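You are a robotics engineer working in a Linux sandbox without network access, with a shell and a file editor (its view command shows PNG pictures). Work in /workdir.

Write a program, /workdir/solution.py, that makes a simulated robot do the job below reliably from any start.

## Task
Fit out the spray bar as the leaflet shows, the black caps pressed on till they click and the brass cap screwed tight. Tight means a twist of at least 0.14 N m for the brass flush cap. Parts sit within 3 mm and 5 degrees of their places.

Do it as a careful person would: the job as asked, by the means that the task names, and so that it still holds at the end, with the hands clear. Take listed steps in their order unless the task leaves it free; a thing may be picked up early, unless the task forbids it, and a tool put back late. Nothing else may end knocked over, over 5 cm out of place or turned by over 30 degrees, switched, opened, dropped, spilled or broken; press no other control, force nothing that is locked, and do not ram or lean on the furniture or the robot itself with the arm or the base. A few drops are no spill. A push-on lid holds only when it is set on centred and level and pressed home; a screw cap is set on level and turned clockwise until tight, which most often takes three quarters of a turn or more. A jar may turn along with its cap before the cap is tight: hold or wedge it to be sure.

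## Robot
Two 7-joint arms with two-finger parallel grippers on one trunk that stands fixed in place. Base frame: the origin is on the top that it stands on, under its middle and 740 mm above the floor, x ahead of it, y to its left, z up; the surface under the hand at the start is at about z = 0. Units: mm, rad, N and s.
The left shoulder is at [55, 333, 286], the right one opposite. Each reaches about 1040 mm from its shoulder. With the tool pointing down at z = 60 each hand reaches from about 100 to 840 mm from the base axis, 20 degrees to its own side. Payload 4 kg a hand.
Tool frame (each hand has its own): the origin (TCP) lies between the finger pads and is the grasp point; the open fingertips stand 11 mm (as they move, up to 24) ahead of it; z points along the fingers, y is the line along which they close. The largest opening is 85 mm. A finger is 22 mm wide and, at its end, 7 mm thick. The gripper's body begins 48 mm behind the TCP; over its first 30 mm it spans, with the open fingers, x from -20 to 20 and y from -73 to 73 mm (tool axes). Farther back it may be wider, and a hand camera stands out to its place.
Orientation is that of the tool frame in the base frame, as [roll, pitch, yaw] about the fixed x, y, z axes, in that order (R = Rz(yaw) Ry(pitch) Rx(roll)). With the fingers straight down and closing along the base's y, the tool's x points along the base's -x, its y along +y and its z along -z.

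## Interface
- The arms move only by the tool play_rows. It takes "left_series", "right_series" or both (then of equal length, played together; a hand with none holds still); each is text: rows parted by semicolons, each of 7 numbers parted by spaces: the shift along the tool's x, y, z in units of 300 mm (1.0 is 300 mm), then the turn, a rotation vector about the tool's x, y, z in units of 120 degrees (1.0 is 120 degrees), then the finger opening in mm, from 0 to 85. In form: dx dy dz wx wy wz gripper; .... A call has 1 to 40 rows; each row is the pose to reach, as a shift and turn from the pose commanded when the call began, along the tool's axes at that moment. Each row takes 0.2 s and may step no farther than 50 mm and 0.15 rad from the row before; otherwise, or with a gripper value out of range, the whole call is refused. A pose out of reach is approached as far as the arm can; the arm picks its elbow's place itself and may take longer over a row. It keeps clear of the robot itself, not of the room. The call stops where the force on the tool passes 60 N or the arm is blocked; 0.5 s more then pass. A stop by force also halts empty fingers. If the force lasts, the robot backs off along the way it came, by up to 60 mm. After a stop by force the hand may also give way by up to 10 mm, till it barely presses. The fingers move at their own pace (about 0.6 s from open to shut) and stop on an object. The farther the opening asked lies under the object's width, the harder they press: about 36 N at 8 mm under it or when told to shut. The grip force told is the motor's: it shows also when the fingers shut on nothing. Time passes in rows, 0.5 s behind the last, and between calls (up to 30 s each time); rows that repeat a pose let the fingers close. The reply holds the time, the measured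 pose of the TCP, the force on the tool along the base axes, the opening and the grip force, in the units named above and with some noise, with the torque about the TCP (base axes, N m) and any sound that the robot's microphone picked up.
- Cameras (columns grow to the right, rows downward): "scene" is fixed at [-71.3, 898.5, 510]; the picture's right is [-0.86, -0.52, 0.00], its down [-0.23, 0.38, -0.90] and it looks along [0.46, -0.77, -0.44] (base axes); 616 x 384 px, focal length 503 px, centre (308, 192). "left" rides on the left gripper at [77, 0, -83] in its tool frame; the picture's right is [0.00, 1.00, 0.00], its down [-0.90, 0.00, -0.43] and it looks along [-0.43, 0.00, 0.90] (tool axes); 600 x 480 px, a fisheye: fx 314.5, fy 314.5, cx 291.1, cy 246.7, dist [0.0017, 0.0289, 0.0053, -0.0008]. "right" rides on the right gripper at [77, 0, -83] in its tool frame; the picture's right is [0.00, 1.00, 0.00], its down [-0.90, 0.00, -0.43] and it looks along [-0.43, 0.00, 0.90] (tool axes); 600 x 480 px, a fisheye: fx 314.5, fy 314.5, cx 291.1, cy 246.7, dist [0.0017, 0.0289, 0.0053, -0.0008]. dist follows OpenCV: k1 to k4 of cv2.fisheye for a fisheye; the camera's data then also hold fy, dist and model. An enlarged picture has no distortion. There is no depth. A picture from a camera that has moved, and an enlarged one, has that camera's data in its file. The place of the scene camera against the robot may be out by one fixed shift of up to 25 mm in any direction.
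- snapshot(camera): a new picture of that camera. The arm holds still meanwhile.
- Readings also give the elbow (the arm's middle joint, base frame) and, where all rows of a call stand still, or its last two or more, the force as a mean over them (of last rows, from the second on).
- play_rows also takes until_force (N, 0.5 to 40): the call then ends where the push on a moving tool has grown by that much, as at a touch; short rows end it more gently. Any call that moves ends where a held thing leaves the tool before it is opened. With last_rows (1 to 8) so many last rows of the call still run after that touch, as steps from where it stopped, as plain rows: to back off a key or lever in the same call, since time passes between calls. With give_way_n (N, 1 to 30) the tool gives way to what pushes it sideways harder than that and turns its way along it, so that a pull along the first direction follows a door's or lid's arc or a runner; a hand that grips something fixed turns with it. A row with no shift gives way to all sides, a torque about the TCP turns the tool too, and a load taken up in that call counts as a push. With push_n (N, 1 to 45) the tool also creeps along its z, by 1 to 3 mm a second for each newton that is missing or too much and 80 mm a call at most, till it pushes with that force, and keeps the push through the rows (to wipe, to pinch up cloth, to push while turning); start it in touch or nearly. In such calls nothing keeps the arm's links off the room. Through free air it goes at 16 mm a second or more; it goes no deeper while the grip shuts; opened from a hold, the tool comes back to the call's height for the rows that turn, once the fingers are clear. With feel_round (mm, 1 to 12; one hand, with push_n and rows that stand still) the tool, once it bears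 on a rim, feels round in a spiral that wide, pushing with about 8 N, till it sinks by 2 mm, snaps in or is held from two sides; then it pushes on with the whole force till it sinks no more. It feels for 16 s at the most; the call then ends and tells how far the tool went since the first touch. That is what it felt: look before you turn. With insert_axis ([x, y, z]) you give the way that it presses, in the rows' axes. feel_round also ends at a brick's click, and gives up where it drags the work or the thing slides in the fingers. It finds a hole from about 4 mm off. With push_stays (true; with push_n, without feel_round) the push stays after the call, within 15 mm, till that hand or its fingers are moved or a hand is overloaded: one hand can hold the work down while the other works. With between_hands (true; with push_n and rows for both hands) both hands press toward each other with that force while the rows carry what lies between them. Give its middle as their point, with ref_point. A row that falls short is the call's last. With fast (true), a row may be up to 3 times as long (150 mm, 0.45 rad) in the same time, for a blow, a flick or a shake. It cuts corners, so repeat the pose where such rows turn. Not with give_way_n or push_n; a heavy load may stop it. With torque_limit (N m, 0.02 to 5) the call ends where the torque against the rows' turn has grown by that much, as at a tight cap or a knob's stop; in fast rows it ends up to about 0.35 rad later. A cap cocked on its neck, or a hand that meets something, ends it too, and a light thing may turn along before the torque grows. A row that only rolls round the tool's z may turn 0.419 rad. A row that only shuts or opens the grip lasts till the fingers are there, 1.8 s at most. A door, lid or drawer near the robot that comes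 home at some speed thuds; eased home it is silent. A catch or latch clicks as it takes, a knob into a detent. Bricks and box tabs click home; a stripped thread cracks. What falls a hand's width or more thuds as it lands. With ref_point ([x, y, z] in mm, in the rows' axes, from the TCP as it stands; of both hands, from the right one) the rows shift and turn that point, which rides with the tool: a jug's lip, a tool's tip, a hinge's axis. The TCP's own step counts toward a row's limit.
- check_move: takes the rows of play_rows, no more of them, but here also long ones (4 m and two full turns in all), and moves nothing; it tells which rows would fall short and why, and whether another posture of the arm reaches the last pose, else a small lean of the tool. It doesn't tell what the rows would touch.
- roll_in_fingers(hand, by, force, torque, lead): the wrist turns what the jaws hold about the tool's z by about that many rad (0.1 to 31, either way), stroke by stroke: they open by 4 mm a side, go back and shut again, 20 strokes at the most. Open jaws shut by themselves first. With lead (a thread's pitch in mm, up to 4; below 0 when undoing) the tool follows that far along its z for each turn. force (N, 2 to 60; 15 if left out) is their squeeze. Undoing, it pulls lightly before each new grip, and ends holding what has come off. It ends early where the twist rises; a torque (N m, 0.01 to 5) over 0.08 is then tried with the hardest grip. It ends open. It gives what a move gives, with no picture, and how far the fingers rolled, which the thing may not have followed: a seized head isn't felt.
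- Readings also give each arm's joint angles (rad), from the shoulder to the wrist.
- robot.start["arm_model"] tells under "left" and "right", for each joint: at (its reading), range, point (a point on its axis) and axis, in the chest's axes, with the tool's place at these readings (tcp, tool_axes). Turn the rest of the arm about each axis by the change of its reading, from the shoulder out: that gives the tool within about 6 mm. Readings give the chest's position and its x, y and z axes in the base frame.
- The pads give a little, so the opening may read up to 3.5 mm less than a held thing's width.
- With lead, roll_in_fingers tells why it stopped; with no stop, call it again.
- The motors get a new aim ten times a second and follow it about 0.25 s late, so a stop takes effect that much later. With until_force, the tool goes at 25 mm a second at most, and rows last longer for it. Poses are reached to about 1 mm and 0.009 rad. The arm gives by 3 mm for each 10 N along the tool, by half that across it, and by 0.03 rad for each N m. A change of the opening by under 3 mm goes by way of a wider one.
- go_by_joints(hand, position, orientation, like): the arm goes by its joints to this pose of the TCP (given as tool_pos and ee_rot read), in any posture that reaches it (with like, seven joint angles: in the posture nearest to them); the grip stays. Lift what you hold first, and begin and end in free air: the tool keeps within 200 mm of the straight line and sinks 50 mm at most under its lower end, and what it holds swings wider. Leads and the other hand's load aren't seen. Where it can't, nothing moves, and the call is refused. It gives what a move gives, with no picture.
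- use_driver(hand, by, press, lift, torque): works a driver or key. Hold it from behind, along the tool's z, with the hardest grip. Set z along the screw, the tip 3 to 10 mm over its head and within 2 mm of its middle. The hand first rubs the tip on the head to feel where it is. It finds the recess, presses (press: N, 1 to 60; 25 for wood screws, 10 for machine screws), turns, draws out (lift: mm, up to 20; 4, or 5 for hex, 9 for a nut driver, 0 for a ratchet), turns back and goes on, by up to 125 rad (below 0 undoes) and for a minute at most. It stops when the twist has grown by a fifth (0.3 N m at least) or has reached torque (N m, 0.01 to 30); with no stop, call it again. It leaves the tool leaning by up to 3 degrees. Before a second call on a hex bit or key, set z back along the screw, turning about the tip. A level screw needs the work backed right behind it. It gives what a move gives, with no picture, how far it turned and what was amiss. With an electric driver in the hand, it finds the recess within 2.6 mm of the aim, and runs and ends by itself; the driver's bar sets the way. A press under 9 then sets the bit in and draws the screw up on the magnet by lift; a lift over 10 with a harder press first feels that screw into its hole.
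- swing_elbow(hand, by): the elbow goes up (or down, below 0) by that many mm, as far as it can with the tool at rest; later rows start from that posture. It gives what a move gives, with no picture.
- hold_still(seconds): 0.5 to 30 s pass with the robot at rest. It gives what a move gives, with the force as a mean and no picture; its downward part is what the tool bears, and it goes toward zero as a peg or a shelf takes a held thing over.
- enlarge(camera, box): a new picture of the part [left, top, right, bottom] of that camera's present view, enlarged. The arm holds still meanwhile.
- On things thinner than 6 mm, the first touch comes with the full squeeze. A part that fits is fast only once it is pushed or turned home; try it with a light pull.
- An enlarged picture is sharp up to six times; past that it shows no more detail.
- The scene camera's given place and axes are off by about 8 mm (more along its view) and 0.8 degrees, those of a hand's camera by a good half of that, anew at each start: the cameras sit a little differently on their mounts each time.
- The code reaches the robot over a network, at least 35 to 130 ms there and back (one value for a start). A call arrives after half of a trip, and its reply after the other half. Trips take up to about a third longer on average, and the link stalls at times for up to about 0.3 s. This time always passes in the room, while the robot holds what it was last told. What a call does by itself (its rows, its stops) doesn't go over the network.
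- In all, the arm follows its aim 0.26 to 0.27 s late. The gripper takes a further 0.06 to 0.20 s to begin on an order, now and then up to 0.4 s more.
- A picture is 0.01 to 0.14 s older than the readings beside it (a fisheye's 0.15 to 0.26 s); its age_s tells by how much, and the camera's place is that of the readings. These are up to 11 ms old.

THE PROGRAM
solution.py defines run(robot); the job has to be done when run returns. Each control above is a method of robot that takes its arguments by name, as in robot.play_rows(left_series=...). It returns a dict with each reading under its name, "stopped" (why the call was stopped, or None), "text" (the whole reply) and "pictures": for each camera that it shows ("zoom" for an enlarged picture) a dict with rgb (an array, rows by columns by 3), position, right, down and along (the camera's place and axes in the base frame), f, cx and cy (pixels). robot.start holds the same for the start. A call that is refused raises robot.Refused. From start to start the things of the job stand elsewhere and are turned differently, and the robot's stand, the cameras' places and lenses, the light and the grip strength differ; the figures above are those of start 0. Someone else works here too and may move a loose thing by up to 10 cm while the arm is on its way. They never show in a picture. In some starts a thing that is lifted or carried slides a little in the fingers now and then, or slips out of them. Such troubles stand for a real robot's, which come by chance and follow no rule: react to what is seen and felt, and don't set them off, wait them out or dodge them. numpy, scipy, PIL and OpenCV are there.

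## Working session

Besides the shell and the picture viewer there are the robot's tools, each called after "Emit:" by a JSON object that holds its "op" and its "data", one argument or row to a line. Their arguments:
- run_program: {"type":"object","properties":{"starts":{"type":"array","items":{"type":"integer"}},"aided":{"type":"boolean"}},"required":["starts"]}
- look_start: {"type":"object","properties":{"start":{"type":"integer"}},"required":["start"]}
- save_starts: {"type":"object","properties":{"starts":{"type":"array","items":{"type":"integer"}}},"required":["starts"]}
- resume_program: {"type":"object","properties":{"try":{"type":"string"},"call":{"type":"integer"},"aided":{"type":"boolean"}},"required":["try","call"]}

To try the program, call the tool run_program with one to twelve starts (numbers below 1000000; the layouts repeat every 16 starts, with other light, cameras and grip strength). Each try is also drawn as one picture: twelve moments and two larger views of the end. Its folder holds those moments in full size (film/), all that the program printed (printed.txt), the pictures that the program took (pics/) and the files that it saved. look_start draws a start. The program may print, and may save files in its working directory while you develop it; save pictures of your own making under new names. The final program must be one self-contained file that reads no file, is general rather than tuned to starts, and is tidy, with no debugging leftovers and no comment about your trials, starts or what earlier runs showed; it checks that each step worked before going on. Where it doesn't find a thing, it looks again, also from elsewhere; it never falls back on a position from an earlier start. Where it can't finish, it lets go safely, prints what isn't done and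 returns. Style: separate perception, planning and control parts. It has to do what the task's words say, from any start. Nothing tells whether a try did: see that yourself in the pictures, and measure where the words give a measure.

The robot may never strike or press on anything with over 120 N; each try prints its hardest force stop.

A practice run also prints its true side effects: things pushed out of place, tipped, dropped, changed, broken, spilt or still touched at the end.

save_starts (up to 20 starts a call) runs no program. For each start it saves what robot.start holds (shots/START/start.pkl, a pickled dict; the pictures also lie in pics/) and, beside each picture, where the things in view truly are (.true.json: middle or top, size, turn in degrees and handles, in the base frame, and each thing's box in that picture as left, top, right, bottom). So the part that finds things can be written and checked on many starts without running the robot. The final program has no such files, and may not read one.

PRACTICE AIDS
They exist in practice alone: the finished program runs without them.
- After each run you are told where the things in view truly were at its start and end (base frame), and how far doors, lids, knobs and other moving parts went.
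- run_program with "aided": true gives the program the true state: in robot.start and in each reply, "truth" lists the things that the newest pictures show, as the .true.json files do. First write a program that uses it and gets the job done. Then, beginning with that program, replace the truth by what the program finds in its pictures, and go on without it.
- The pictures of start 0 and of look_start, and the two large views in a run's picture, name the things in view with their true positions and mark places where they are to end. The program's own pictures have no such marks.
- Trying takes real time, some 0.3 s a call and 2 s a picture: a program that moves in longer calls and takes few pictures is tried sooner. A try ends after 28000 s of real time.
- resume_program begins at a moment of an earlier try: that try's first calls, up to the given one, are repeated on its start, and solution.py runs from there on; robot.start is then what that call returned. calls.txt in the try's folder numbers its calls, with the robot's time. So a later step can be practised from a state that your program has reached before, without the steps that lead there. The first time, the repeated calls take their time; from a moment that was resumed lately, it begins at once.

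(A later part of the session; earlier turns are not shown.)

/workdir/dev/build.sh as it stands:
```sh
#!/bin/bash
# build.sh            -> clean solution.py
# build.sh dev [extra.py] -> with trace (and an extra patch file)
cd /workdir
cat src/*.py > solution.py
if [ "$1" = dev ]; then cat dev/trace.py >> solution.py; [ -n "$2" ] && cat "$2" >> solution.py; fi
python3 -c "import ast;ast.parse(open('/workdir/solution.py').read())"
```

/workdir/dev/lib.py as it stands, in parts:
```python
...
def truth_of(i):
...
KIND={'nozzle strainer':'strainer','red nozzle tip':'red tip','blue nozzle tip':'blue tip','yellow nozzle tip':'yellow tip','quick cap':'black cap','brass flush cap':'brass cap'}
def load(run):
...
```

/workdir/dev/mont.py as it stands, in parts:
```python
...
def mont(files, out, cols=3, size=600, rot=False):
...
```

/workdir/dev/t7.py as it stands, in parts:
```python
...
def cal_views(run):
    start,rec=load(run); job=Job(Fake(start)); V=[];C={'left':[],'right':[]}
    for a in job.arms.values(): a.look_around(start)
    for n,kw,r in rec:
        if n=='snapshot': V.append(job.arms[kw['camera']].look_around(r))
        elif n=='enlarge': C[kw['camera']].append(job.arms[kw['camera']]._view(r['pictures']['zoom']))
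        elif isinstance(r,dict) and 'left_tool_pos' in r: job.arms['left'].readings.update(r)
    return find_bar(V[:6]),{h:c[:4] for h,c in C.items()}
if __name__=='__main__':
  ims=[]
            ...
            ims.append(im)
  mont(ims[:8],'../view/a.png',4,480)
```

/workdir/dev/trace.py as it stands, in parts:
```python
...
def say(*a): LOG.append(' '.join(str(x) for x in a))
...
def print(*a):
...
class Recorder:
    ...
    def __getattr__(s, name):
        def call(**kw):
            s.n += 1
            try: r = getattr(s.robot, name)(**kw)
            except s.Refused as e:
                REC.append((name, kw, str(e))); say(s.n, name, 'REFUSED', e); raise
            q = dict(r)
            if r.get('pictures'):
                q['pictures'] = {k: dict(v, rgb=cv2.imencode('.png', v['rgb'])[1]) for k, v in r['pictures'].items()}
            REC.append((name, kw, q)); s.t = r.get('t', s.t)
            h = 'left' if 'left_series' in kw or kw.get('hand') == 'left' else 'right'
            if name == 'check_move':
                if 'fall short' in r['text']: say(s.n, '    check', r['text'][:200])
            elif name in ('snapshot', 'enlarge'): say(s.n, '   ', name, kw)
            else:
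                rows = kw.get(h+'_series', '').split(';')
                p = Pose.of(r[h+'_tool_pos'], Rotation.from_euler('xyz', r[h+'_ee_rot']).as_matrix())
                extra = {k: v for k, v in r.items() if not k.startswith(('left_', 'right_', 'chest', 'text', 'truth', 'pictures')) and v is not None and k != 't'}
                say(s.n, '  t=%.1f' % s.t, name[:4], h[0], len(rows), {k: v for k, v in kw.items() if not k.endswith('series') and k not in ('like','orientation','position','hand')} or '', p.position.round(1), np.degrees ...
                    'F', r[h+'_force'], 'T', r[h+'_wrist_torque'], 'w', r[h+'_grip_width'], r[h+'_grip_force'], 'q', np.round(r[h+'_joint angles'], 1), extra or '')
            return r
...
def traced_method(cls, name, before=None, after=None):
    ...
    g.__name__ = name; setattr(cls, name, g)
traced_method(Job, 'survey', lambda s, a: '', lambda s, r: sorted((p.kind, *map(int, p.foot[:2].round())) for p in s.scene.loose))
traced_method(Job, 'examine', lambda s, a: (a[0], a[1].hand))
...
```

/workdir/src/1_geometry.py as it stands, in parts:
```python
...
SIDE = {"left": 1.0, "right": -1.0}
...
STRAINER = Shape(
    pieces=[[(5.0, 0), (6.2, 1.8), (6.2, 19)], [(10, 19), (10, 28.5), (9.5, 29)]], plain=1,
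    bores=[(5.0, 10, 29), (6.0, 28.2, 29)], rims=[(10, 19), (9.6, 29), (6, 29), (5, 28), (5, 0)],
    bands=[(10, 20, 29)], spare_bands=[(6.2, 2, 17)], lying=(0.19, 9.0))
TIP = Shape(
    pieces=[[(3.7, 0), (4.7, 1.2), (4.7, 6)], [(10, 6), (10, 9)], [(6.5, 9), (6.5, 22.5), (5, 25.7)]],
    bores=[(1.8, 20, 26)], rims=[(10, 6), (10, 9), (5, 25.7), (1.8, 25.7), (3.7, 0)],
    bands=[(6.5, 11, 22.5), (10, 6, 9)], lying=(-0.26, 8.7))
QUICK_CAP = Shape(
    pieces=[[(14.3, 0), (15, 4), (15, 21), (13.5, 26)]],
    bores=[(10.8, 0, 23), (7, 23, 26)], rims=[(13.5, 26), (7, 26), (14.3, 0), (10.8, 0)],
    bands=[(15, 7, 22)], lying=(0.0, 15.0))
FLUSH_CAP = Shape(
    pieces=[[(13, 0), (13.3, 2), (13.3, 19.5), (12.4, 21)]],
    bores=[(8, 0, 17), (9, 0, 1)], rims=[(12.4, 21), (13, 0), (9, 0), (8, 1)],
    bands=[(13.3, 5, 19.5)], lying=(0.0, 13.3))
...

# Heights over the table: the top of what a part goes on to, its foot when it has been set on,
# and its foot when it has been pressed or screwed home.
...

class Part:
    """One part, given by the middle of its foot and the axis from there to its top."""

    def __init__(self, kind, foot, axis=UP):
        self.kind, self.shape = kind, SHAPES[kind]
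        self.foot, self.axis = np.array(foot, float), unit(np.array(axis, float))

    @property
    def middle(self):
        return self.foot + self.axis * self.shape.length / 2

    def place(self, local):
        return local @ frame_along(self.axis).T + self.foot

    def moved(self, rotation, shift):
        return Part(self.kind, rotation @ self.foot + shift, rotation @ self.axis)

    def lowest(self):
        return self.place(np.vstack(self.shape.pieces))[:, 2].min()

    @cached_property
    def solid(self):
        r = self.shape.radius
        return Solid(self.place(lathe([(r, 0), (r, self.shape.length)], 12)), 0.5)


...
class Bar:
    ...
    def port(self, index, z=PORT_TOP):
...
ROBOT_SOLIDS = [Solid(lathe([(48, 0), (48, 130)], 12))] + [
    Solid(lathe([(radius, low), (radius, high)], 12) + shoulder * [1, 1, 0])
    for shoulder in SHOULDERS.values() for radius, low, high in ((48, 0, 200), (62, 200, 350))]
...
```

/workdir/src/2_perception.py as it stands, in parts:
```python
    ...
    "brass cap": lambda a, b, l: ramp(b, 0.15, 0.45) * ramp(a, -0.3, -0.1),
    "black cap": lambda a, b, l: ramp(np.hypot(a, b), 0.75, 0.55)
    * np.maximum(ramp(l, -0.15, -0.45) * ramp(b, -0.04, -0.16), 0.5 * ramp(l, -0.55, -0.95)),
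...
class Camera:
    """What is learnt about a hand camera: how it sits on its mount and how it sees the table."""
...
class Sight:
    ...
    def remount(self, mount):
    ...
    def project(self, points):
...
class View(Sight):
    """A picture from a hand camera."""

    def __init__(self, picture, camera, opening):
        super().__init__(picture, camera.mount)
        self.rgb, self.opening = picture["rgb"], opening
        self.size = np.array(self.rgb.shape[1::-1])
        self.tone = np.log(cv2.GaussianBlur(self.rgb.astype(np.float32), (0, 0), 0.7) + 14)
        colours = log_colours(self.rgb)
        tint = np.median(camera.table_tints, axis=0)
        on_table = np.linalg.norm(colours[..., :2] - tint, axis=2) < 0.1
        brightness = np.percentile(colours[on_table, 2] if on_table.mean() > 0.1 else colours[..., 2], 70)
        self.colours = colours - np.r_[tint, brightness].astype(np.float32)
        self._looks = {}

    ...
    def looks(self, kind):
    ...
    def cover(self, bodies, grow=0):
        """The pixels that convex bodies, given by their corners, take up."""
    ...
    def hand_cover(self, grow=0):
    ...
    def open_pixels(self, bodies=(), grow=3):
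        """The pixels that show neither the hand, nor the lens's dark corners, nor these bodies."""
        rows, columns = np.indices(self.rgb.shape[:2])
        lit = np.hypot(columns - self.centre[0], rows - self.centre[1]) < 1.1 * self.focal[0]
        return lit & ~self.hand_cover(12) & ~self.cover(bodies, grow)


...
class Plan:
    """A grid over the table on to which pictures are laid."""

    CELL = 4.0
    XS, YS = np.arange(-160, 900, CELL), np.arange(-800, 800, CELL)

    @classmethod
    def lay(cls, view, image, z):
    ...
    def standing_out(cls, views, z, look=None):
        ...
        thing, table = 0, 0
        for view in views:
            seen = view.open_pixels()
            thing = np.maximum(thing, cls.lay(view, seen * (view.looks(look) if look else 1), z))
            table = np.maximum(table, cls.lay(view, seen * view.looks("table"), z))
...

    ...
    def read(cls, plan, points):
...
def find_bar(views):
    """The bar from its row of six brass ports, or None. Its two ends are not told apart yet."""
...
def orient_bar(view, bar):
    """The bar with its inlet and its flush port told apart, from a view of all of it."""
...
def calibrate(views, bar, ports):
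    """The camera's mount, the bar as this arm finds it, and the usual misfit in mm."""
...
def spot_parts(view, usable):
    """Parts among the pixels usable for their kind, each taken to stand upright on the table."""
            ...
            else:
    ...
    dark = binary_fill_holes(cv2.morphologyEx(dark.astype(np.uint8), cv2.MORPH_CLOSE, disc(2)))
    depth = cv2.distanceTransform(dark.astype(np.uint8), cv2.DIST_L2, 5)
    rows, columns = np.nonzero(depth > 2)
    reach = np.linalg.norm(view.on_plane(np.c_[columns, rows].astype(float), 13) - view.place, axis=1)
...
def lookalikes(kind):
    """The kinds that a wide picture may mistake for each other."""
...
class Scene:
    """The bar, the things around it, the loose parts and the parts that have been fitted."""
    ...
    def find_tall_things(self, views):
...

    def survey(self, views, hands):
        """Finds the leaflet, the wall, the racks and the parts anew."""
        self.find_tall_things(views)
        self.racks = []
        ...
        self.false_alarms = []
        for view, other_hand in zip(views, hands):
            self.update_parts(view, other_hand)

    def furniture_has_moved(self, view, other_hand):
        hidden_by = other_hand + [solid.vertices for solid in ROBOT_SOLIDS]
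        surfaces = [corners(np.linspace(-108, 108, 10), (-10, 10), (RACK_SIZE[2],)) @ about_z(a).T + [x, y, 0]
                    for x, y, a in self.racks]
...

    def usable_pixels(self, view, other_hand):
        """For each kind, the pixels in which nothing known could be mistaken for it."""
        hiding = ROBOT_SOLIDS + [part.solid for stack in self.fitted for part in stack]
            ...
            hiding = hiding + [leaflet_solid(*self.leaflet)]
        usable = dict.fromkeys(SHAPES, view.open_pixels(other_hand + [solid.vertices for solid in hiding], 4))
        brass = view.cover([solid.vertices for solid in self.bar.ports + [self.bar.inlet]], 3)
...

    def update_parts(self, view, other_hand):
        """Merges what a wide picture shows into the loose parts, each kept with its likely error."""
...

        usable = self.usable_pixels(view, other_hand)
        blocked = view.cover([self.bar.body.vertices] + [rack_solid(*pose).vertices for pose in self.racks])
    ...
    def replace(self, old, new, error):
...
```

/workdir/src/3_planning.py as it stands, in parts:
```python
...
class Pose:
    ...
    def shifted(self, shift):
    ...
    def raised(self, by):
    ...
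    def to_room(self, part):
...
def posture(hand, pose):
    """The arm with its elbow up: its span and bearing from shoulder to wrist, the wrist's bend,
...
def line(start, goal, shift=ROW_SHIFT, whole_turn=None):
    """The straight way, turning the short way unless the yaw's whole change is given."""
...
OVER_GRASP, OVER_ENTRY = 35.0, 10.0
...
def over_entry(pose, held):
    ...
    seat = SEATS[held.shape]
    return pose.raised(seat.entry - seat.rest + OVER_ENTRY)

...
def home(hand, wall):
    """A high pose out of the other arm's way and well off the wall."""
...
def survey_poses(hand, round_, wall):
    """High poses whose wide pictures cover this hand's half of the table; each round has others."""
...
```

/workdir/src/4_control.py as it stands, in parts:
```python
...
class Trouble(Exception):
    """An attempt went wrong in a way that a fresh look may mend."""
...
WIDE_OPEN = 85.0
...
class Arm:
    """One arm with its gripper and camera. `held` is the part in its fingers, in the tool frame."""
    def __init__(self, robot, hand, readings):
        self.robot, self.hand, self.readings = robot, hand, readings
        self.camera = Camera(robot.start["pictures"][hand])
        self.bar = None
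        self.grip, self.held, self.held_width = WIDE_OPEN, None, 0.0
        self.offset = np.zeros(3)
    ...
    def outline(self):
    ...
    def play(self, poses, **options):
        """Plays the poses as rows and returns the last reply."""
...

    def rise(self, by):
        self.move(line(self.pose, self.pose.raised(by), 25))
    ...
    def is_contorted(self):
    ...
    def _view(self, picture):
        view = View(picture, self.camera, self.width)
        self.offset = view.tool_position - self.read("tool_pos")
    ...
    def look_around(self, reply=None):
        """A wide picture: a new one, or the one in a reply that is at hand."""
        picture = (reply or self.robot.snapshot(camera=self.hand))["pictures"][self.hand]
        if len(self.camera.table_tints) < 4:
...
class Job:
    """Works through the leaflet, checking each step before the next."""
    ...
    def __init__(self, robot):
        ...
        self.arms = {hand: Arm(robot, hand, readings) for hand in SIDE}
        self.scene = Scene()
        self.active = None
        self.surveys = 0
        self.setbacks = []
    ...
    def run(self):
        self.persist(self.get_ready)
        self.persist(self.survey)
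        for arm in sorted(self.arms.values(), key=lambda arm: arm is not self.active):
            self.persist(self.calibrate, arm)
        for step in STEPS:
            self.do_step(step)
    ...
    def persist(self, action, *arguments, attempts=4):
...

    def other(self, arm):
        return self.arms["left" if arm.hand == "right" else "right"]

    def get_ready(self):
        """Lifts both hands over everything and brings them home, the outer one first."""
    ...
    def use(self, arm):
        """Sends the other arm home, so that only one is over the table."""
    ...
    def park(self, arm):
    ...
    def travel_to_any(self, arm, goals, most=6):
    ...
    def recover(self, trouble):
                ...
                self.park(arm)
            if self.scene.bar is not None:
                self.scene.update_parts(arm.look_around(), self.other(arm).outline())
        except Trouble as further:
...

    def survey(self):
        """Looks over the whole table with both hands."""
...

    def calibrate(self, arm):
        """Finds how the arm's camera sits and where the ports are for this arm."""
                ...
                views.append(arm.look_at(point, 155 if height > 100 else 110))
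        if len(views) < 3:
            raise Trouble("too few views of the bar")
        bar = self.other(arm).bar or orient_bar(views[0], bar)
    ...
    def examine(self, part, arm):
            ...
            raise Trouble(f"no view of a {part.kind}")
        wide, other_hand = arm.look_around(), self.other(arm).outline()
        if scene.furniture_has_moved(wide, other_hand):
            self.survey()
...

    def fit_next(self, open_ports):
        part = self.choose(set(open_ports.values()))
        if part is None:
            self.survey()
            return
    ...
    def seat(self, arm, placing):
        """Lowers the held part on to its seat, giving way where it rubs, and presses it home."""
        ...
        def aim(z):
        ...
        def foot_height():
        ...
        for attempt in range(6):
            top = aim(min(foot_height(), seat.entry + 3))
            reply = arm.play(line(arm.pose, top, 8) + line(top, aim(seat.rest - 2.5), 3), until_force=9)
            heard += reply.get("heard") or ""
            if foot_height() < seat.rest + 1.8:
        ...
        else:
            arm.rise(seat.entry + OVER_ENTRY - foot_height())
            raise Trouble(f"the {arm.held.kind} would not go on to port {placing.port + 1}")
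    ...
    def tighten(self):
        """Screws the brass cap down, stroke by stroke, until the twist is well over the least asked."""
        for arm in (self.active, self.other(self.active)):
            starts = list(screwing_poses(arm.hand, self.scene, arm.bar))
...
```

```bash
cd /workdir && python3 - <<'EOF'
p='src/1_geometry.py'; s=open(p).read()
old=s[s.index('# Heights over the table: the top of what'):s.index('class Part:')]
s=s.replace(old,'''# Heights of a part's foot over the table: where it clears what it goes on to, where the close fit
# begins, when it has been set on, and when it has been pressed or screwed home.
Seat = namedtuple("Seat", "clear entry rest home")
SEATS = {STRAINER: Seat(63.4, 63.4, 44.4, 44.4), TIP: Seat(73.4, 73.4, 67.2, 67.2),
         QUICK_CAP: Seat(93.0, 76.4, 55.3, 54.0), FLUSH_CAP: Seat(66.0, 66.0, 59.0, 54.0)}


''')
open(p,'w').write(s)

p='src/3_planning.py'; s=open(p).read()
s=s.replace("pose.raised(seat.entry - seat.rest + OVER_ENTRY)","pose.raised(seat.clear - seat.rest + OVER_ENTRY)")
open(p,'w').write(s)

p='src/2_perception.py'; s=open(p).read()
s=s.replace('''    """A picture from a hand camera."""

    def __init__(self, picture, camera, opening):
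        super().__init__(picture, camera.mount)
        self.rgb, self.opening = picture["rgb"], opening
''','''    """A picture from a hand camera, with its hand's opening and the other hand's blocks."""

    def __init__(self, picture, camera, opening, other_hand=()):
        super().__init__(picture, camera.mount)
        self.rgb, self.camera, self.opening, self.other_hand = picture["rgb"], camera, opening, list(other_hand)
''')
s=s.replace('''        """The pixels that show neither the hand, nor the lens's dark corners, nor these bodies."""''','''        """The pixels that show neither the hands, nor the lens's dark corners, nor these bodies."""''')
s=s.replace("return lit & ~self.hand_cover(12) & ~self.cover(bodies, grow)","return lit & ~self.hand_cover(12) & ~self.cover(self.other_hand + list(bodies), grow)")
s=s.replace('''    def survey(self, views, hands):
        """Finds the leaflet, the wall, the racks and the parts anew."""
''','''    def survey(self, views):
        """Finds the leaflet, the wall, the racks and the parts anew."""
        for view in views:
            view.remount(view.camera.mount)
''')
s=s.replace('''        for view, other_hand in zip(views, hands):
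            self.update_parts(view, other_hand)
''','''        for view in views:
            self.update_parts(view)
''')
s=s.replace('''    def furniture_has_moved(self, view, other_hand):
        hidden_by = other_hand + [solid.vertices for solid in ROBOT_SOLIDS]
''','''    def furniture_has_moved(self, view):
        hidden_by = [solid.vertices for solid in ROBOT_SOLIDS]
''')
s=s.replace("def usable_pixels(self, view, other_hand):","def usable_pixels(self, view):").replace("view.open_pixels(other_hand + [solid.vertices for solid in hiding], 4)","view.open_pixels([solid.vertices for solid in hiding], 4)")
s=s.replace("def update_parts(self, view, other_hand):","def update_parts(self, view):").replace("self.usable_pixels(view, other_hand)","self.usable_pixels(view)")
open(p,'w').write(s)

p='src/4_control.py'; s=open(p).read()
s=s.replace('''        self.camera = Camera(robot.start["pictures"][hand])
        self.bar = None
''','''        self.camera = Camera(robot.start["pictures"][hand])
        self.other, self.bar = None, None
''')
s=s.replace("view = View(picture, self.camera, self.width)","view = View(picture, self.camera, self.width, self.other.outline())")
s=s.replace('''        self.scene = Scene()
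        self.active = None
''','''        self.arms["left"].other, self.arms["right"].other = self.arms["right"], self.arms["left"]
        self.scene = Scene()
        self.active = None
''')
s=s.replace('''    def other(self, arm):
        return self.arms["left" if arm.hand == "right" else "right"]

''','')
s=s.replace('''        self.persist(self.survey)
        for arm in sorted(self.arms.values(), key=lambda arm: arm is not self.active):
            self.persist(self.calibrate, arm)
''','''        views = self.persist(self.look_for_bar)
        for arm in (self.active, self.active.other):
            self.persist(self.calibrate, arm)
        self.scene.survey(views)
''')
old=s[s.index('    def survey(self):'):s.index('    def calibrate(self, arm)')]
s=s.replace(old,'''    def look_over_table(self):
        """Wide pictures of the whole table from both hands."""
        views = []
        round_, self.surveys = self.surveys, self.surveys + 1
        for arm in sorted(self.arms.values(), key=lambda arm: arm is not self.active):
            self.use(arm).grip = WIDE_OPEN
            for pose in survey_poses(arm.hand, round_, self.scene.wall):
                if self.travel_to_any(arm, [pose, pose.shifted([30, 0, 0])]):
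                    views.append(arm.look_around())
        if not views:
            raise Trouble("no view of the table")
        return views

    def look_for_bar(self):
        views = self.look_over_table()
        self.scene.find_tall_things(views)
        self.scene.bar = find_bar(views)
        if self.scene.bar is None:
            raise Trouble("the bar was not seen")
        return views

    def survey(self):
        self.scene.survey(self.look_over_table())

''')
s=s.replace("self.scene.update_parts(arm.look_around(), self.other(arm).outline())","self.scene.update_parts(arm.look_around())")
s=s.replace("if self.scene.bar is not None:\n                self.scene.update_parts","if arm.bar is not None:\n                self.scene.update_parts")
s=s.replace("wide, other_hand = arm.look_around(), self.other(arm).outline()","wide = arm.look_around()").replace("(wide, other_hand)","(wide)")
s=s.replace("self.other(arm)","arm.other").replace("self.other(self.active)","self.active.other")
s=s.replace("if len(views) < 3:\n            raise Trouble(\"too few views","if len(views) < 4:\n            raise Trouble(\"too few views")
s=s.replace('''        return abs(joints[0] + SIDE[self.hand] * posture(self.hand, self.pose).bearing) > 1.2 \\
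            or abs(joints[2]) > 1.2 or abs(joints[4]) > 1.9
''','''        askew = joints[0] + SIDE[self.hand] * posture(self.hand, self.pose).bearing
        return max(abs(askew), abs(joints[2]), abs(joints[4])) > 1.5
''')
s=s.replace('''            top = aim(min(foot_height(), seat.entry + 3))
            reply = arm.play(line(arm.pose, top, 8) + line(top, aim(seat.rest - 2.5), 3), until_force=9)
''','''            if foot_height() > seat.entry + 1:
                arm.line_up(aim(seat.entry + 2.5))
            top = aim(foot_height())
            reply = arm.play([top] + line(top, aim(seat.rest - 2.5), 3), until_force=9)
''')
s=s.replace("arm.rise(seat.entry + OVER_ENTRY - foot_height())","arm.rise(seat.clear + OVER_ENTRY - foot_height())")
s=s.replace('''    def rise(self, by):''','''    def line_up(self, goal):
        """Goes to a near pose and corrects until the tool stands closely over it."""
        for _ in range(3):
            reply = self.play(line(self.pose, goal, 5), until_force=5)
            if reply["stopped"] or np.linalg.norm((self.pose.position - goal.position)[:2]) < 0.45:
                return

    def rise(self, by):''')
s=s.replace('''    def fit_next(self, open_ports):
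''','''    def fit_next(self, open_ports):
        if self.active.is_contorted():
            self.park(self.active)
''')
open(p,'w').write(s)
s=open('dev/trace.py').read()
s=s.replace("traced_method(Job, 'survey', lambda s, a: '', lambda s, r: sorted((p.kind, *map(int, p.foot[:2].round())) for p in s.scene.loose))","traced_method(Scene, 'survey', None, lambda s, r: (s.table.vertices[::2, :2].round().tolist(), sorted((p.kind, *map(int, p.foot[:2].round())) for p in s.loose)))")
s=s.replace("if not k.startswith(('left_', 'right_', 'chest', 'text', 'truth', 'pictures'))","if not k.startswith(('left_', 'right_', 'chest', 'text', 'truth', 'pictures')) and 'allow a turn' not in k")
s+='''
_let_go = Arm.let_go
def let_go(self, opening):
    if self.held is not None:
        p = self.pose.to_room(self.held)
        k = min(range(6), key=lambda k: np.linalg.norm((self.bar.port(k)-p.foot)[:2]))
        say('  LETGO', self.hand, p.kind, k, 'foot-port', (p.foot-self.bar.port(k, 0)).round(1), 'F', self.read('force'), 'yaw', round(np.degrees(self.pose.yaw)), 'lean', round(np.degrees(self.pose.lean)))
    _let_go(self, opening)
Arm.let_go = let_go
'''
open('dev/trace.py','w').write(s)
EOF
cat > dev/t5.py <<'EOF'
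from lib import *
# replays the survey (+calibration) of a run offline
class Fake:
    Refused=KeyError
    def __init__(s,start): s.start=start
def survey_views(run,cal=True):
    start,rec=load(run); job=Job(Fake(start)); V=[];C={'left':[],'right':[]}; seen=False
    job.scene.find_tall_things([a.look_around(start) for a in job.arms.values()])
    for n,kw,r in rec:
        if n=='enlarge':
            seen=True; C[kw['camera']].append(job.arms[kw['camera']]._view(r['pictures']['zoom']))
        elif n=='snapshot':
            if seen: break
            V.append(job.arms[kw['camera']].look_around(r))
        elif isinstance(r,dict) and 'left_tool_pos' in r: job.arms['left'].readings.update(r)
    bar=find_bar(V); first=True
    for h in ('right','left'):
        if len(C[h])>2 and cal:
            if first: bar=orient_bar(C[h][0],bar); first=False
            job.arms[h].camera.mount,bar,mis=calibrate(C[h],bar,range(5)); job.arms[h].bar=bar
    job.scene.bar=bar
    return job,V,rec
if __name__=='__main__':
  for run in sys.argv[1:]:
    job,V,rec=survey_views(run); sc=job.scene; t=time.time(); sc.survey(V)
    T=[t for t in truth_of(int(run.split('start')[1])%16) if t['name'] in KIND]
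    T=list({(t['name'],round(t['centre'][0],-1),round(t['centre'][1],-1)):t for t in T}.values())
    used=set(); errs=[]
    for t in T:
        c=[p for p in sc.loose if p.kind in lookalikes(KIND[t['name']]) and np.linalg.norm(p.foot[:2]-t['centre'][:2])<25]
        if not c: print('  missed',t['name'],t['centre'])
        else:
            p=min(c,key=lambda p:np.linalg.norm(p.foot[:2]-t['centre'][:2])); used.add(p); errs.append(np.linalg.norm(p.foot[:2]-t['centre'][:2]))
            if p.kind!=KIND[t['name']]: print('  mistaken',t['name'],p.kind)
    print(run,'errs',np.round(errs),'false',[(p.kind,*map(int,p.foot[:2])) for p in sc.loose if p not in used],'table',sc.table.vertices[::2,:2].round().tolist())
  ims=[]
  for v in V:
    im=cv2.convertScaleAbs(v.rgb[:,:,::-1].copy(),alpha=1.3); u=sc.usable_pixels(v); im[~u['black cap']]=im[~u['black cap']]*0.7+[60,0,60]
    for p in filter(sc.is_plausible,spot_parts(v,u)):
        c=tuple(v.project(p.middle).astype(int)); cv2.circle(im,c,12,(0,255,255)); cv2.putText(im,p.kind[:3],(c[0]+10,c[1]-8),0,.4,(0,255,255))
    ims.append(im)
  mont(ims,'../view/a.png',3,600)
EOF
cd dev && python3 t5.py 008_start12 008_start7 008_start16 008_start0
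```

```text
008_start12 errs [12.  4. 12.  7.  8.  4.  4.  5.  9. 11.  6.  2.  2.  9.  6.] false [('black cap', -189, 201), ('strainer', 535, -915), ('black cap', 269, -384), ('black cap', 597, -523), ('black cap', -53, -151), ('brass cap', 238, -151), ('brass cap', 181, -118)] table [[-442.0, -33.0], [126.0, 558.0], [522.0, -958.0], [1089.0, -367.0]]
008_start7 errs [ 5.  2.  3.  2.  3.  1.  3.  4. 12.  5.  4.  2.  5.  4.  1.  1.] false [('black cap', 254, -305)] table [[-96.0, 792.0], [700.0, 788.0], [-103.0, -516.0], [693.0, -520.0]]
008_start16 errs [5. 3. 2. 2. 4. 3. 6. 2. 6. 2. 3. 3. 4. 2. 5. 1.] false [('black cap', 224, -200), ('black cap', 492, -59)] table [[-58.0, 790.0], [750.0, 786.0], [-63.0, -518.0], [745.0, -522.0]]
008_start0 errs [4. 3. 3. 4. 4. 5. 4. 4. 5. 4. 5. 5. 7. 3. 7. 4.] false [('black cap', 223, -194), ('black cap', 489, -59)] table [[-43.0, 783.0], [757.0, 773.0], [-58.0, -509.0], [742.0, -519.0]]
```

```bash
cd /workdir && python3 - <<'EOF'
p='src/2_perception.py'; s=open(p).read()
s=s.replace('''    depth = cv2.distanceTransform(dark.astype(np.uint8), cv2.DIST_L2, 5)
''','''    dark &= ~((view.looks("blue tip") > 0.9) & (view.colours[..., 2] > -1.6))
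    depth = cv2.distanceTransform(dark.astype(np.uint8), cv2.DIST_L2, 5)
''')
open(p,'w').write(s)
EOF
cd dev && python3 t5.py  008_start7 008_start16 008_start0 008_start12; cd ..; dev/build.sh dev
```

```text
008_start7 errs [ 5.  2.  3.  2.  3.  1.  3.  4. 12.  5.  4.  2.  5.  4.  1.  1.] false [] table [[-96.0, 792.0], [700.0, 788.0], [-103.0, -516.0], [693.0, -520.0]]
008_start16 errs [5. 3. 2. 2. 4. 3. 6. 2. 6. 2. 3. 3. 4. 2. 5. 1.] false [] table [[-58.0, 790.0], [750.0, 786.0], [-63.0, -518.0], [745.0, -522.0]]
008_start0 errs [4. 3. 3. 4. 4. 5. 4. 4. 5. 4. 5. 5. 7. 3. 7. 4.] false [] table [[-43.0, 783.0], [757.0, 773.0], [-58.0, -509.0], [742.0, -519.0]]
008_start12 errs [12.  4. 12.  7.  8.  4.  4.  5.  9. 11.  6.  2.  2.  9.  6.] false [('black cap', -189, 201), ('strainer', 535, -915), ('black cap', -53, -151), ('brass cap', 238, -151), ('brass cap', 181, -118)] table [[-442.0, -33.0], [126.0, 558.0], [522.0, -958.0], [1089.0, -367.0]]
```

Emit:
{"op": "run_program", "data": {
  "starts": [8]
}}

```text
start 8: the program ran to its end; ended at 539 s after 441 calls; force stops 0; side effects: none; picture: runs/010_start8/film.png
truly, at the start (base frame, mm): nozzle strainer middle [557.0, 468.0, 15.0], turned 102.0 degrees; red nozzle tip middle [378.0, -419.0, 13.0], turned 29.0 degrees; nozzle strainer middle [551.0, 372.0, 15.0], turned -172.0 degrees; blue nozzle tip middle [346.0, -370.0, 13.0], turned 4.0 degrees; nozzle strainer middle [146.0, 330.0, 15.0], turned -116.0 degrees; yellow nozzle tip middle [266.0, 94.0, 13.0], turned 152.0 degrees; nozzle strainer middle [425.0, -21.0, 15.0], turned -153.0 degrees; blue nozzle tip middle [273.0, -230.0, 13.0], turned 130.0 degrees; nozzle strainer middle [430.0, 73.0, 15.0], turned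 79.0 degrees; red nozzle tip middle [603.0, -145.0, 13.0], turned -82.0 degrees; quick cap middle [192.0, 89.0, 13.0], turned -60.0 degrees; quick cap middle [127.0, 273.0, 13.0], turned -106.0 degrees; quick cap middle [238.0, 187.0, 13.0], turned 91.0 degrees; quick cap middle [357.0, -72.0, 13.0], turned 153.0 degrees; quick cap middle [169.0, -228.0, 13.0], turned -57.0 degrees; brass flush cap middle [184.0, 27.0, 11.0], turned 157.0 degrees
truly, at the end (base frame, mm): red nozzle tip middle [315.0, 11.0, 79.0], turned 29.0 degrees; nozzle strainer middle [315.0, 195.0, 59.0], turned -161.0 degrees; blue nozzle tip middle [314.0, 149.0, 79.0], turned 4.0 degrees; nozzle strainer middle [315.0, 103.0, 59.0], turned -168.0 degrees; yellow nozzle tip middle [315.0, 103.0, 79.0], turned -124.0 degrees; nozzle strainer middle [315.0, 11.0, 59.0], turned -153.0 degrees; blue nozzle tip middle [314.0, 57.0, 79.0], turned 149.0 degrees; nozzle strainer middle [315.0, 57.0, 59.0], turned 57.0 degrees; red nozzle tip middle [180.0, -99.0, 9.0], turned -178.0 degrees; quick cap middle [192.0, 89.0, 13.0], turned -60.0 degrees; quick cap middle [127.0, 273.0, 13.0], turned -106.0 degrees; quick cap middle [238.0, 187.0, 13.0], turned 91.0 degrees; quick cap middle [357.0, -72.0, 13.0], turned 153.0 degrees; quick cap middle [169.0, -228.0, 13.0], turned -57.0 degrees; brass flush cap middle [184.0, 27.0, 11.0], turned 157.0 degrees; strainer holder middle [435.0, 380.0, 12.0], turned -90.0 degrees
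Trying again: the red tip does not sit on port 1
Trying again: what looked like a red tip is none
Trying again: no way to take a red tip
Trying again: no way to take a red tip
Trying again: no way to take a red tip
Trying again: no way to take a red tip
Trying again: no way to take a red tip
Trying again: no way to take a red tip
Trying again: no way to take a red tip
Trying again: no way to take a red tip
Trying again: no way to take a red tip
Trying again: no way to take a red tip
Trying again: no way to take a red tip
Trying again: no way to take a red tip
Trying again: no way to take a red tip
Stopping: too many attempts failed.
Not done: red tip on port 1, black cap on port 1, black cap on port 2, black cap on port 3, black cap on port 4, black cap on port 5, brass cap on port 6, tightening the brass cap.
sim 539 s, real 687 s, cpu 90 s, calls 441
```

```bash
cd /workdir && cat > dev/short.sh <<'EOF'
#!/bin/bash
# compact view of a run's log
sed -E "s/ q \[[^]]*\]//; s/ T \[[^]]*\]//; s/np.float64//g; s/array//g" /workdir/runs/$1/log.txt | grep -v '   snapshot\|   enlarge'
EOF
chmod +x dev/short.sh; dev/short.sh 010_start8 | grep -E 'LETGO|fit_on_port|calibrate|fit_held|!!|survey|locate' | cut -c1-420 | head -80
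```

```text
      calibrate (([-1.04, -1.3 , 12.89,  1.36, -4.72,  3.32]), Bar[315.03  80.92] 4.7103, (0.19)) 2.6s
      calibrate (([-0.97,  0.99, 11.58, -2.3 ,  2.99, -1.44]), Bar[314.36  80.32] 4.7131, (0.15)) 2.7s
< survey ([[-56.0, 729.0], [740.0, 732.0], [-53.0, -567.0], [743.0, -564.0]], [('black cap', 120, 275), ('black cap', 164, -226), ('black cap', 188, 92), ('black cap', 235, 194), ('black cap', 356, -72), ('blue tip', 274, -227), ('blue tip', 346, -369), ('brass cap', 185, 30), ('brass cap', 266, 96), ('red tip', 378, -417), ('red tip', 603, -143), ('strainer', 145, 329), ('strainer', 426, -19), ('strainer', 430, 75),
      locate Fit(part=strainer[429.3  73.2  -4.2][-0. -0.  1.], quality=0.920788586139679) 0.2s
      locate Fit(part=strainer[429.6  73.   -0. ][ 0. -0.  1.], quality=0.8239257335662842) 0.3s
      locate Fit(part=strainer[429.3  72.8  -0. ][ 0. -0.  1.], quality=0.8171111345291138) 0.2s
      fit_held_part q 0.79 shift [-0.94 -0.32  1.12] tilt [-0.01  0.    0.  ] 0.1s
  LETGO left strainer 3 foot-port [-0.5 -0.1 45.9] F [ 0.5 -0.4  0.8] yaw 90 lean 0
      fit_on_port Fit(part=strainer[314.4  57.3  42.3][-0.01  0.02  1.  ], quality=0.7390174269676208) 0.1s
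      locate Fit(part=strainer[424.7 -21.2  -3.9][-0. -0.  1.], quality=0.9396551847457886) 0.2s
      locate Fit(part=strainer[425.2 -21.1  -0. ][ 0. -0.  1.], quality=0.8676097393035889) 0.2s
      fit_held_part q 0.78 shift [-0.36  0.24  1.51] tilt [-0.01  0.01  0.  ] 0.1s
  LETGO left strainer 4 foot-port [-0.3 -0.6 44. ] F [0.2 0.7 4.4] yaw 90 lean 0
      fit_on_port Fit(part=strainer[314.4  11.3  41.9][0.01 0.01 1.  ], quality=0.7432233095169067) 0.1s
      locate Fit(part=strainer[145.4 329.4  -3.5][0.   0.01 1.  ], quality=0.8149325847625732) 0.2s
      locate Fit(part=strainer[146.6 329.5  -0. ][-0.  0.  1.], quality=0.8450330495834351) 0.2s
      fit_held_part q 0.78 shift [-0.85  0.73  1.15] tilt [-0.   -0.01  0.  ] 0.1s
  LETGO left strainer 2 foot-port [-0.1 -0.5 46.8] F [-0.3 -0.8  0.6] yaw 90 lean -40
      fit_on_port Fit(part=strainer[314.4 103.3  44.1][0.01 0.01 1.  ], quality=0.6051631569862366) 0.1s
      locate Fit(part=strainer[550.7 371.8  -3.8][-0.  0.  1.], quality=0.931034505367279) 0.2s
      locate Fit(part=strainer[550.4 372.3  -0. ][-0.  0.  1.], quality=0.7957748174667358) 0.2s
      fit_held_part q 0.84 shift [-0.97  0.1   1.19] tilt [-0.01 -0.01  0.  ] 0.1s
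  LETGO left strainer 0 foot-port [ 0.1  0.4 44.1] F [ 0.5 -0.4  0.6] yaw -90 lean -10
      fit_on_port Fit(part=strainer[314.3 195.3  42.5][-0.01 -0.02  1.  ], quality=0.7667220830917358) 0.1s
      locate Fit(part=strainer[556.6 468.   -4. ][-0. -0.  1.], quality=0.931034505367279) 0.2s
      locate Fit(part=strainer[556.6 468.7  -0. ][-0.  0.  1.], quality=0.8445842266082764) 0.2s
      locate Fit(part=strainer[556.5 468.5  -0. ][-0.  0.  1.], quality=0.833106517791748) 0.2s
      fit_held_part q 0.81 shift [-0.22  0.33  2.15] tilt [-0.01 -0.    0.  ] 0.1s
  LETGO left strainer 1 foot-port [ 0.4  0.5 43.8] F [2.  4.9 4.3] yaw -90 lean 0
      fit_on_port Fit(part=strainer[314.3 149.3  42.4][-0.01 -0.02  1.  ], quality=0.756552517414093) 0.1s
      locate Fit(part=blue tip[ 273.7 -229.4   -3.6][-0. -0.  1.], quality=0.9962738156318665) 0.1s
      locate Fit(part=blue tip[ 274.1 -228.4   -0. ][0. 0. 1.], quality=0.9132647514343262) 0.2s
      fit_held_part q 0.99 shift [-3.13  0.11  2.89] tilt [ 0.02 -0.   -0.  ] 0.1s
  LETGO right blue tip 3 foot-port [ 0.5  1.3 70.8] F [-0.8 -0.4  1.6] yaw -90 lean -9
      fit_on_port Fit(part=blue tip[314.9  57.9  66.1][-0.02  0.02  1.  ], quality=0.771847128868103) 0.1s
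< survey ([[-53.0, 728.0], [743.0, 728.0], [-55.0, -568.0], [741.0, -568.0]], [('black cap', 124, 269), ('black cap', 165, -227), ('black cap', 189, 89), ('black cap', 237, 190), ('black cap', 353, -74), ('blue tip', 345, -366), ('brass cap', 185, 27), ('brass cap', 266, 94), ('red tip', 377, -415), ('red tip', 603, -143), ('strainer', 2, -549)]) 6.1s
      locate Fit(part=blue tip[ 345.7 -368.8   -4. ][ 0. -0.  1.], quality=0.9673724174499512) 0.1s
      locate Fit(part=blue tip[ 345.8 -368.3   -0. ][ 0. -0.  1.], quality=0.8447977900505066) 0.2s
      locate Fit(part=blue tip[ 346.1 -368.5   -0. ][ 0. -0.  1.], quality=0.867633581161499) 0.3s
      fit_held_part q 0.96 shift [-2.49 -0.36  1.95] tilt [ 0.02 -0.    0.  ] 0.1s
  LETGO right blue tip 1 foot-port [-0.2 -0.2 66.8] F [-0.5 -0.8  4. ] yaw -90 lean 0
      fit_on_port Fit(part=blue tip[315.1 149.9  66.3][-0.01  0.01  1.  ], quality=0.7749422192573547) 0.1s
      locate Fit(part=red tip[ 377.9 -417.9   -3.7][ 0. -0.  1.], quality=0.9513958096504211) 0.1s
      locate Fit(part=red tip[ 378.1 -418.3   -0. ][0. 0. 1.], quality=0.8943971991539001) 0.2s
      fit_held_part q 0.99 shift [-2.12 -0.33  2.16] tilt [0.02 0.   0.  ] 0.1s
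  LETGO right red tip 4 foot-port [-0.2 -0.2 66.4] F [-1.2 -1.2  6.5] yaw -90 lean 0
      fit_on_port Fit(part=red tip[314.8  11.9  65.9][-0.01 -0.    1.  ], quality=0.7679747343063354) 0.1s
< survey ([[-55.0, 730.0], [741.0, 732.0], [-52.0, -566.0], [744.0, -564.0]], [('black cap', 124, 269), ('black cap', 165, -227), ('black cap', 189, 89), ('black cap', 237, 190), ('black cap', 353, -74), ('brass cap', 185, 27), ('brass cap', 266, 94), ('red tip', 602, -144), ('strainer', 2, -549)]) 5.6s
      locate Fit(part=yellow tip[265.3  94.3  -3.7][-0. -0.  1.], quality=0.9313855171203613) 0.2s
      locate Fit(part=yellow tip[264.6  94.   -0. ][-0. -0.  1.], quality=0.9380757808685303) 0.2s
      fit_held_part q 1.00 shift [-1.77 -0.05  3.32] tilt [ 0.03 -0.    0.  ] 0.1s
  LETGO left yellow tip 2 foot-port [-0.4  0.6 65.5] F [ 0.3 -1.  -0.8] yaw 90 lean 2
      fit_on_port Fit(part=yellow tip[314.2 103.4  65.8][-0.01 -0.01  1.  ], quality=0.8200751543045044) 0.1s
      locate Fit(part=red tip[ 603.4 -142.9   -4.5][-0.   -0.01  1.  ], quality=0.9231491684913635) 0.1s
      locate Fit(part=red tip[ 603.8 -144.1   -0. ][ 0. -0.  1.], quality=0.9614132046699524) 0.2s
      locate Fit(part=red tip[ 603.4 -144.2   -0. ][ 0. -0.  1.], quality=0.9697207808494568) 0.2s
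      fit_held_part q 0.91 shift [-1.82 -0.38  4.25] tilt [ 0.01 -0.   -0.  ] 0.1s
  LETGO right red tip 0 foot-port [ 0.4  0.5 70.6] F [0.4 0.3 8.7] yaw 90 lean -19
      fit_on_port Fit(part=red tip[315.2 195.9  65.6][-0.02  0.    1.  ], quality=0.0) 0.1s
!! Trying again: the red tip does not sit on port 1
      locate Fit(part=red tip[327.2 185.4  -0. ][-0.  0.  1.], quality=0.0) 0.4s
!! Trying again: what looked like a red tip is none
      locate Fit(part=red tip[301.6 341.4  12. ][ 0.18  0.95 -0.26], quality=0.8536850214004517) 0.2s
      locate Fit(part=red tip[301.7 340.8  12. ][ 0.19  0.95 -0.26], quality=0.8987218737602234) 0.2s
  LETGO left red tip 5 foot-port [-133.9  -77.3   11.5] F [0.4 0.7 0.9] yaw 90 lean 10
      locate Fit(part=red tip[ 179.6 -111.6    8.8][ 0.02  0.96 -0.27], quality=0.8859589695930481) 0.1s
!! Trying again: no way to take a red tip
      locate Fit(part=red tip[ 179.7 -111.6    7.9][ 0.02  0.96 -0.27], quality=0.9014710187911987) 0.2s
!! Trying again: no way to take a red tip
      locate Fit(part=red tip[ 179.7 -111.6    8.4][ 0.02  0.96 -0.27], quality=0.895777702331543) 0.1s
!! Trying again: no way to take a red tip
      locate Fit(part=red tip[ 179.6 -111.5    8.7][ 0.02  0.96 -0.27], quality=0.8971614837646484) 0.1s
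!! Trying again: no way to take a red tip
      locate Fit(part=red tip[ 179.8 -111.5    8.9][ 0.02  0.96 -0.28], quality=0.8804656267166138) 0.1s
!! Trying again: no way to take a red tip
      locate Fit(part=red tip[ 179.6 -111.5    8. ][ 0.02  0.96 -0.27], quality=0.8972590565681458) 0.2s
!! Trying again: no way to take a red tip
      locate Fit(part=red tip[ 179.5 -111.5    7.6][ 0.02  0.96 -0.27], quality=0.9098949432373047) 0.2s
!! Trying again: no way to take a red tip
      locate Fit(part=red tip[ 179.7 -111.4    8.6][ 0.02  0.96 -0.28], quality=0.8868458867073059) 0.2s
```

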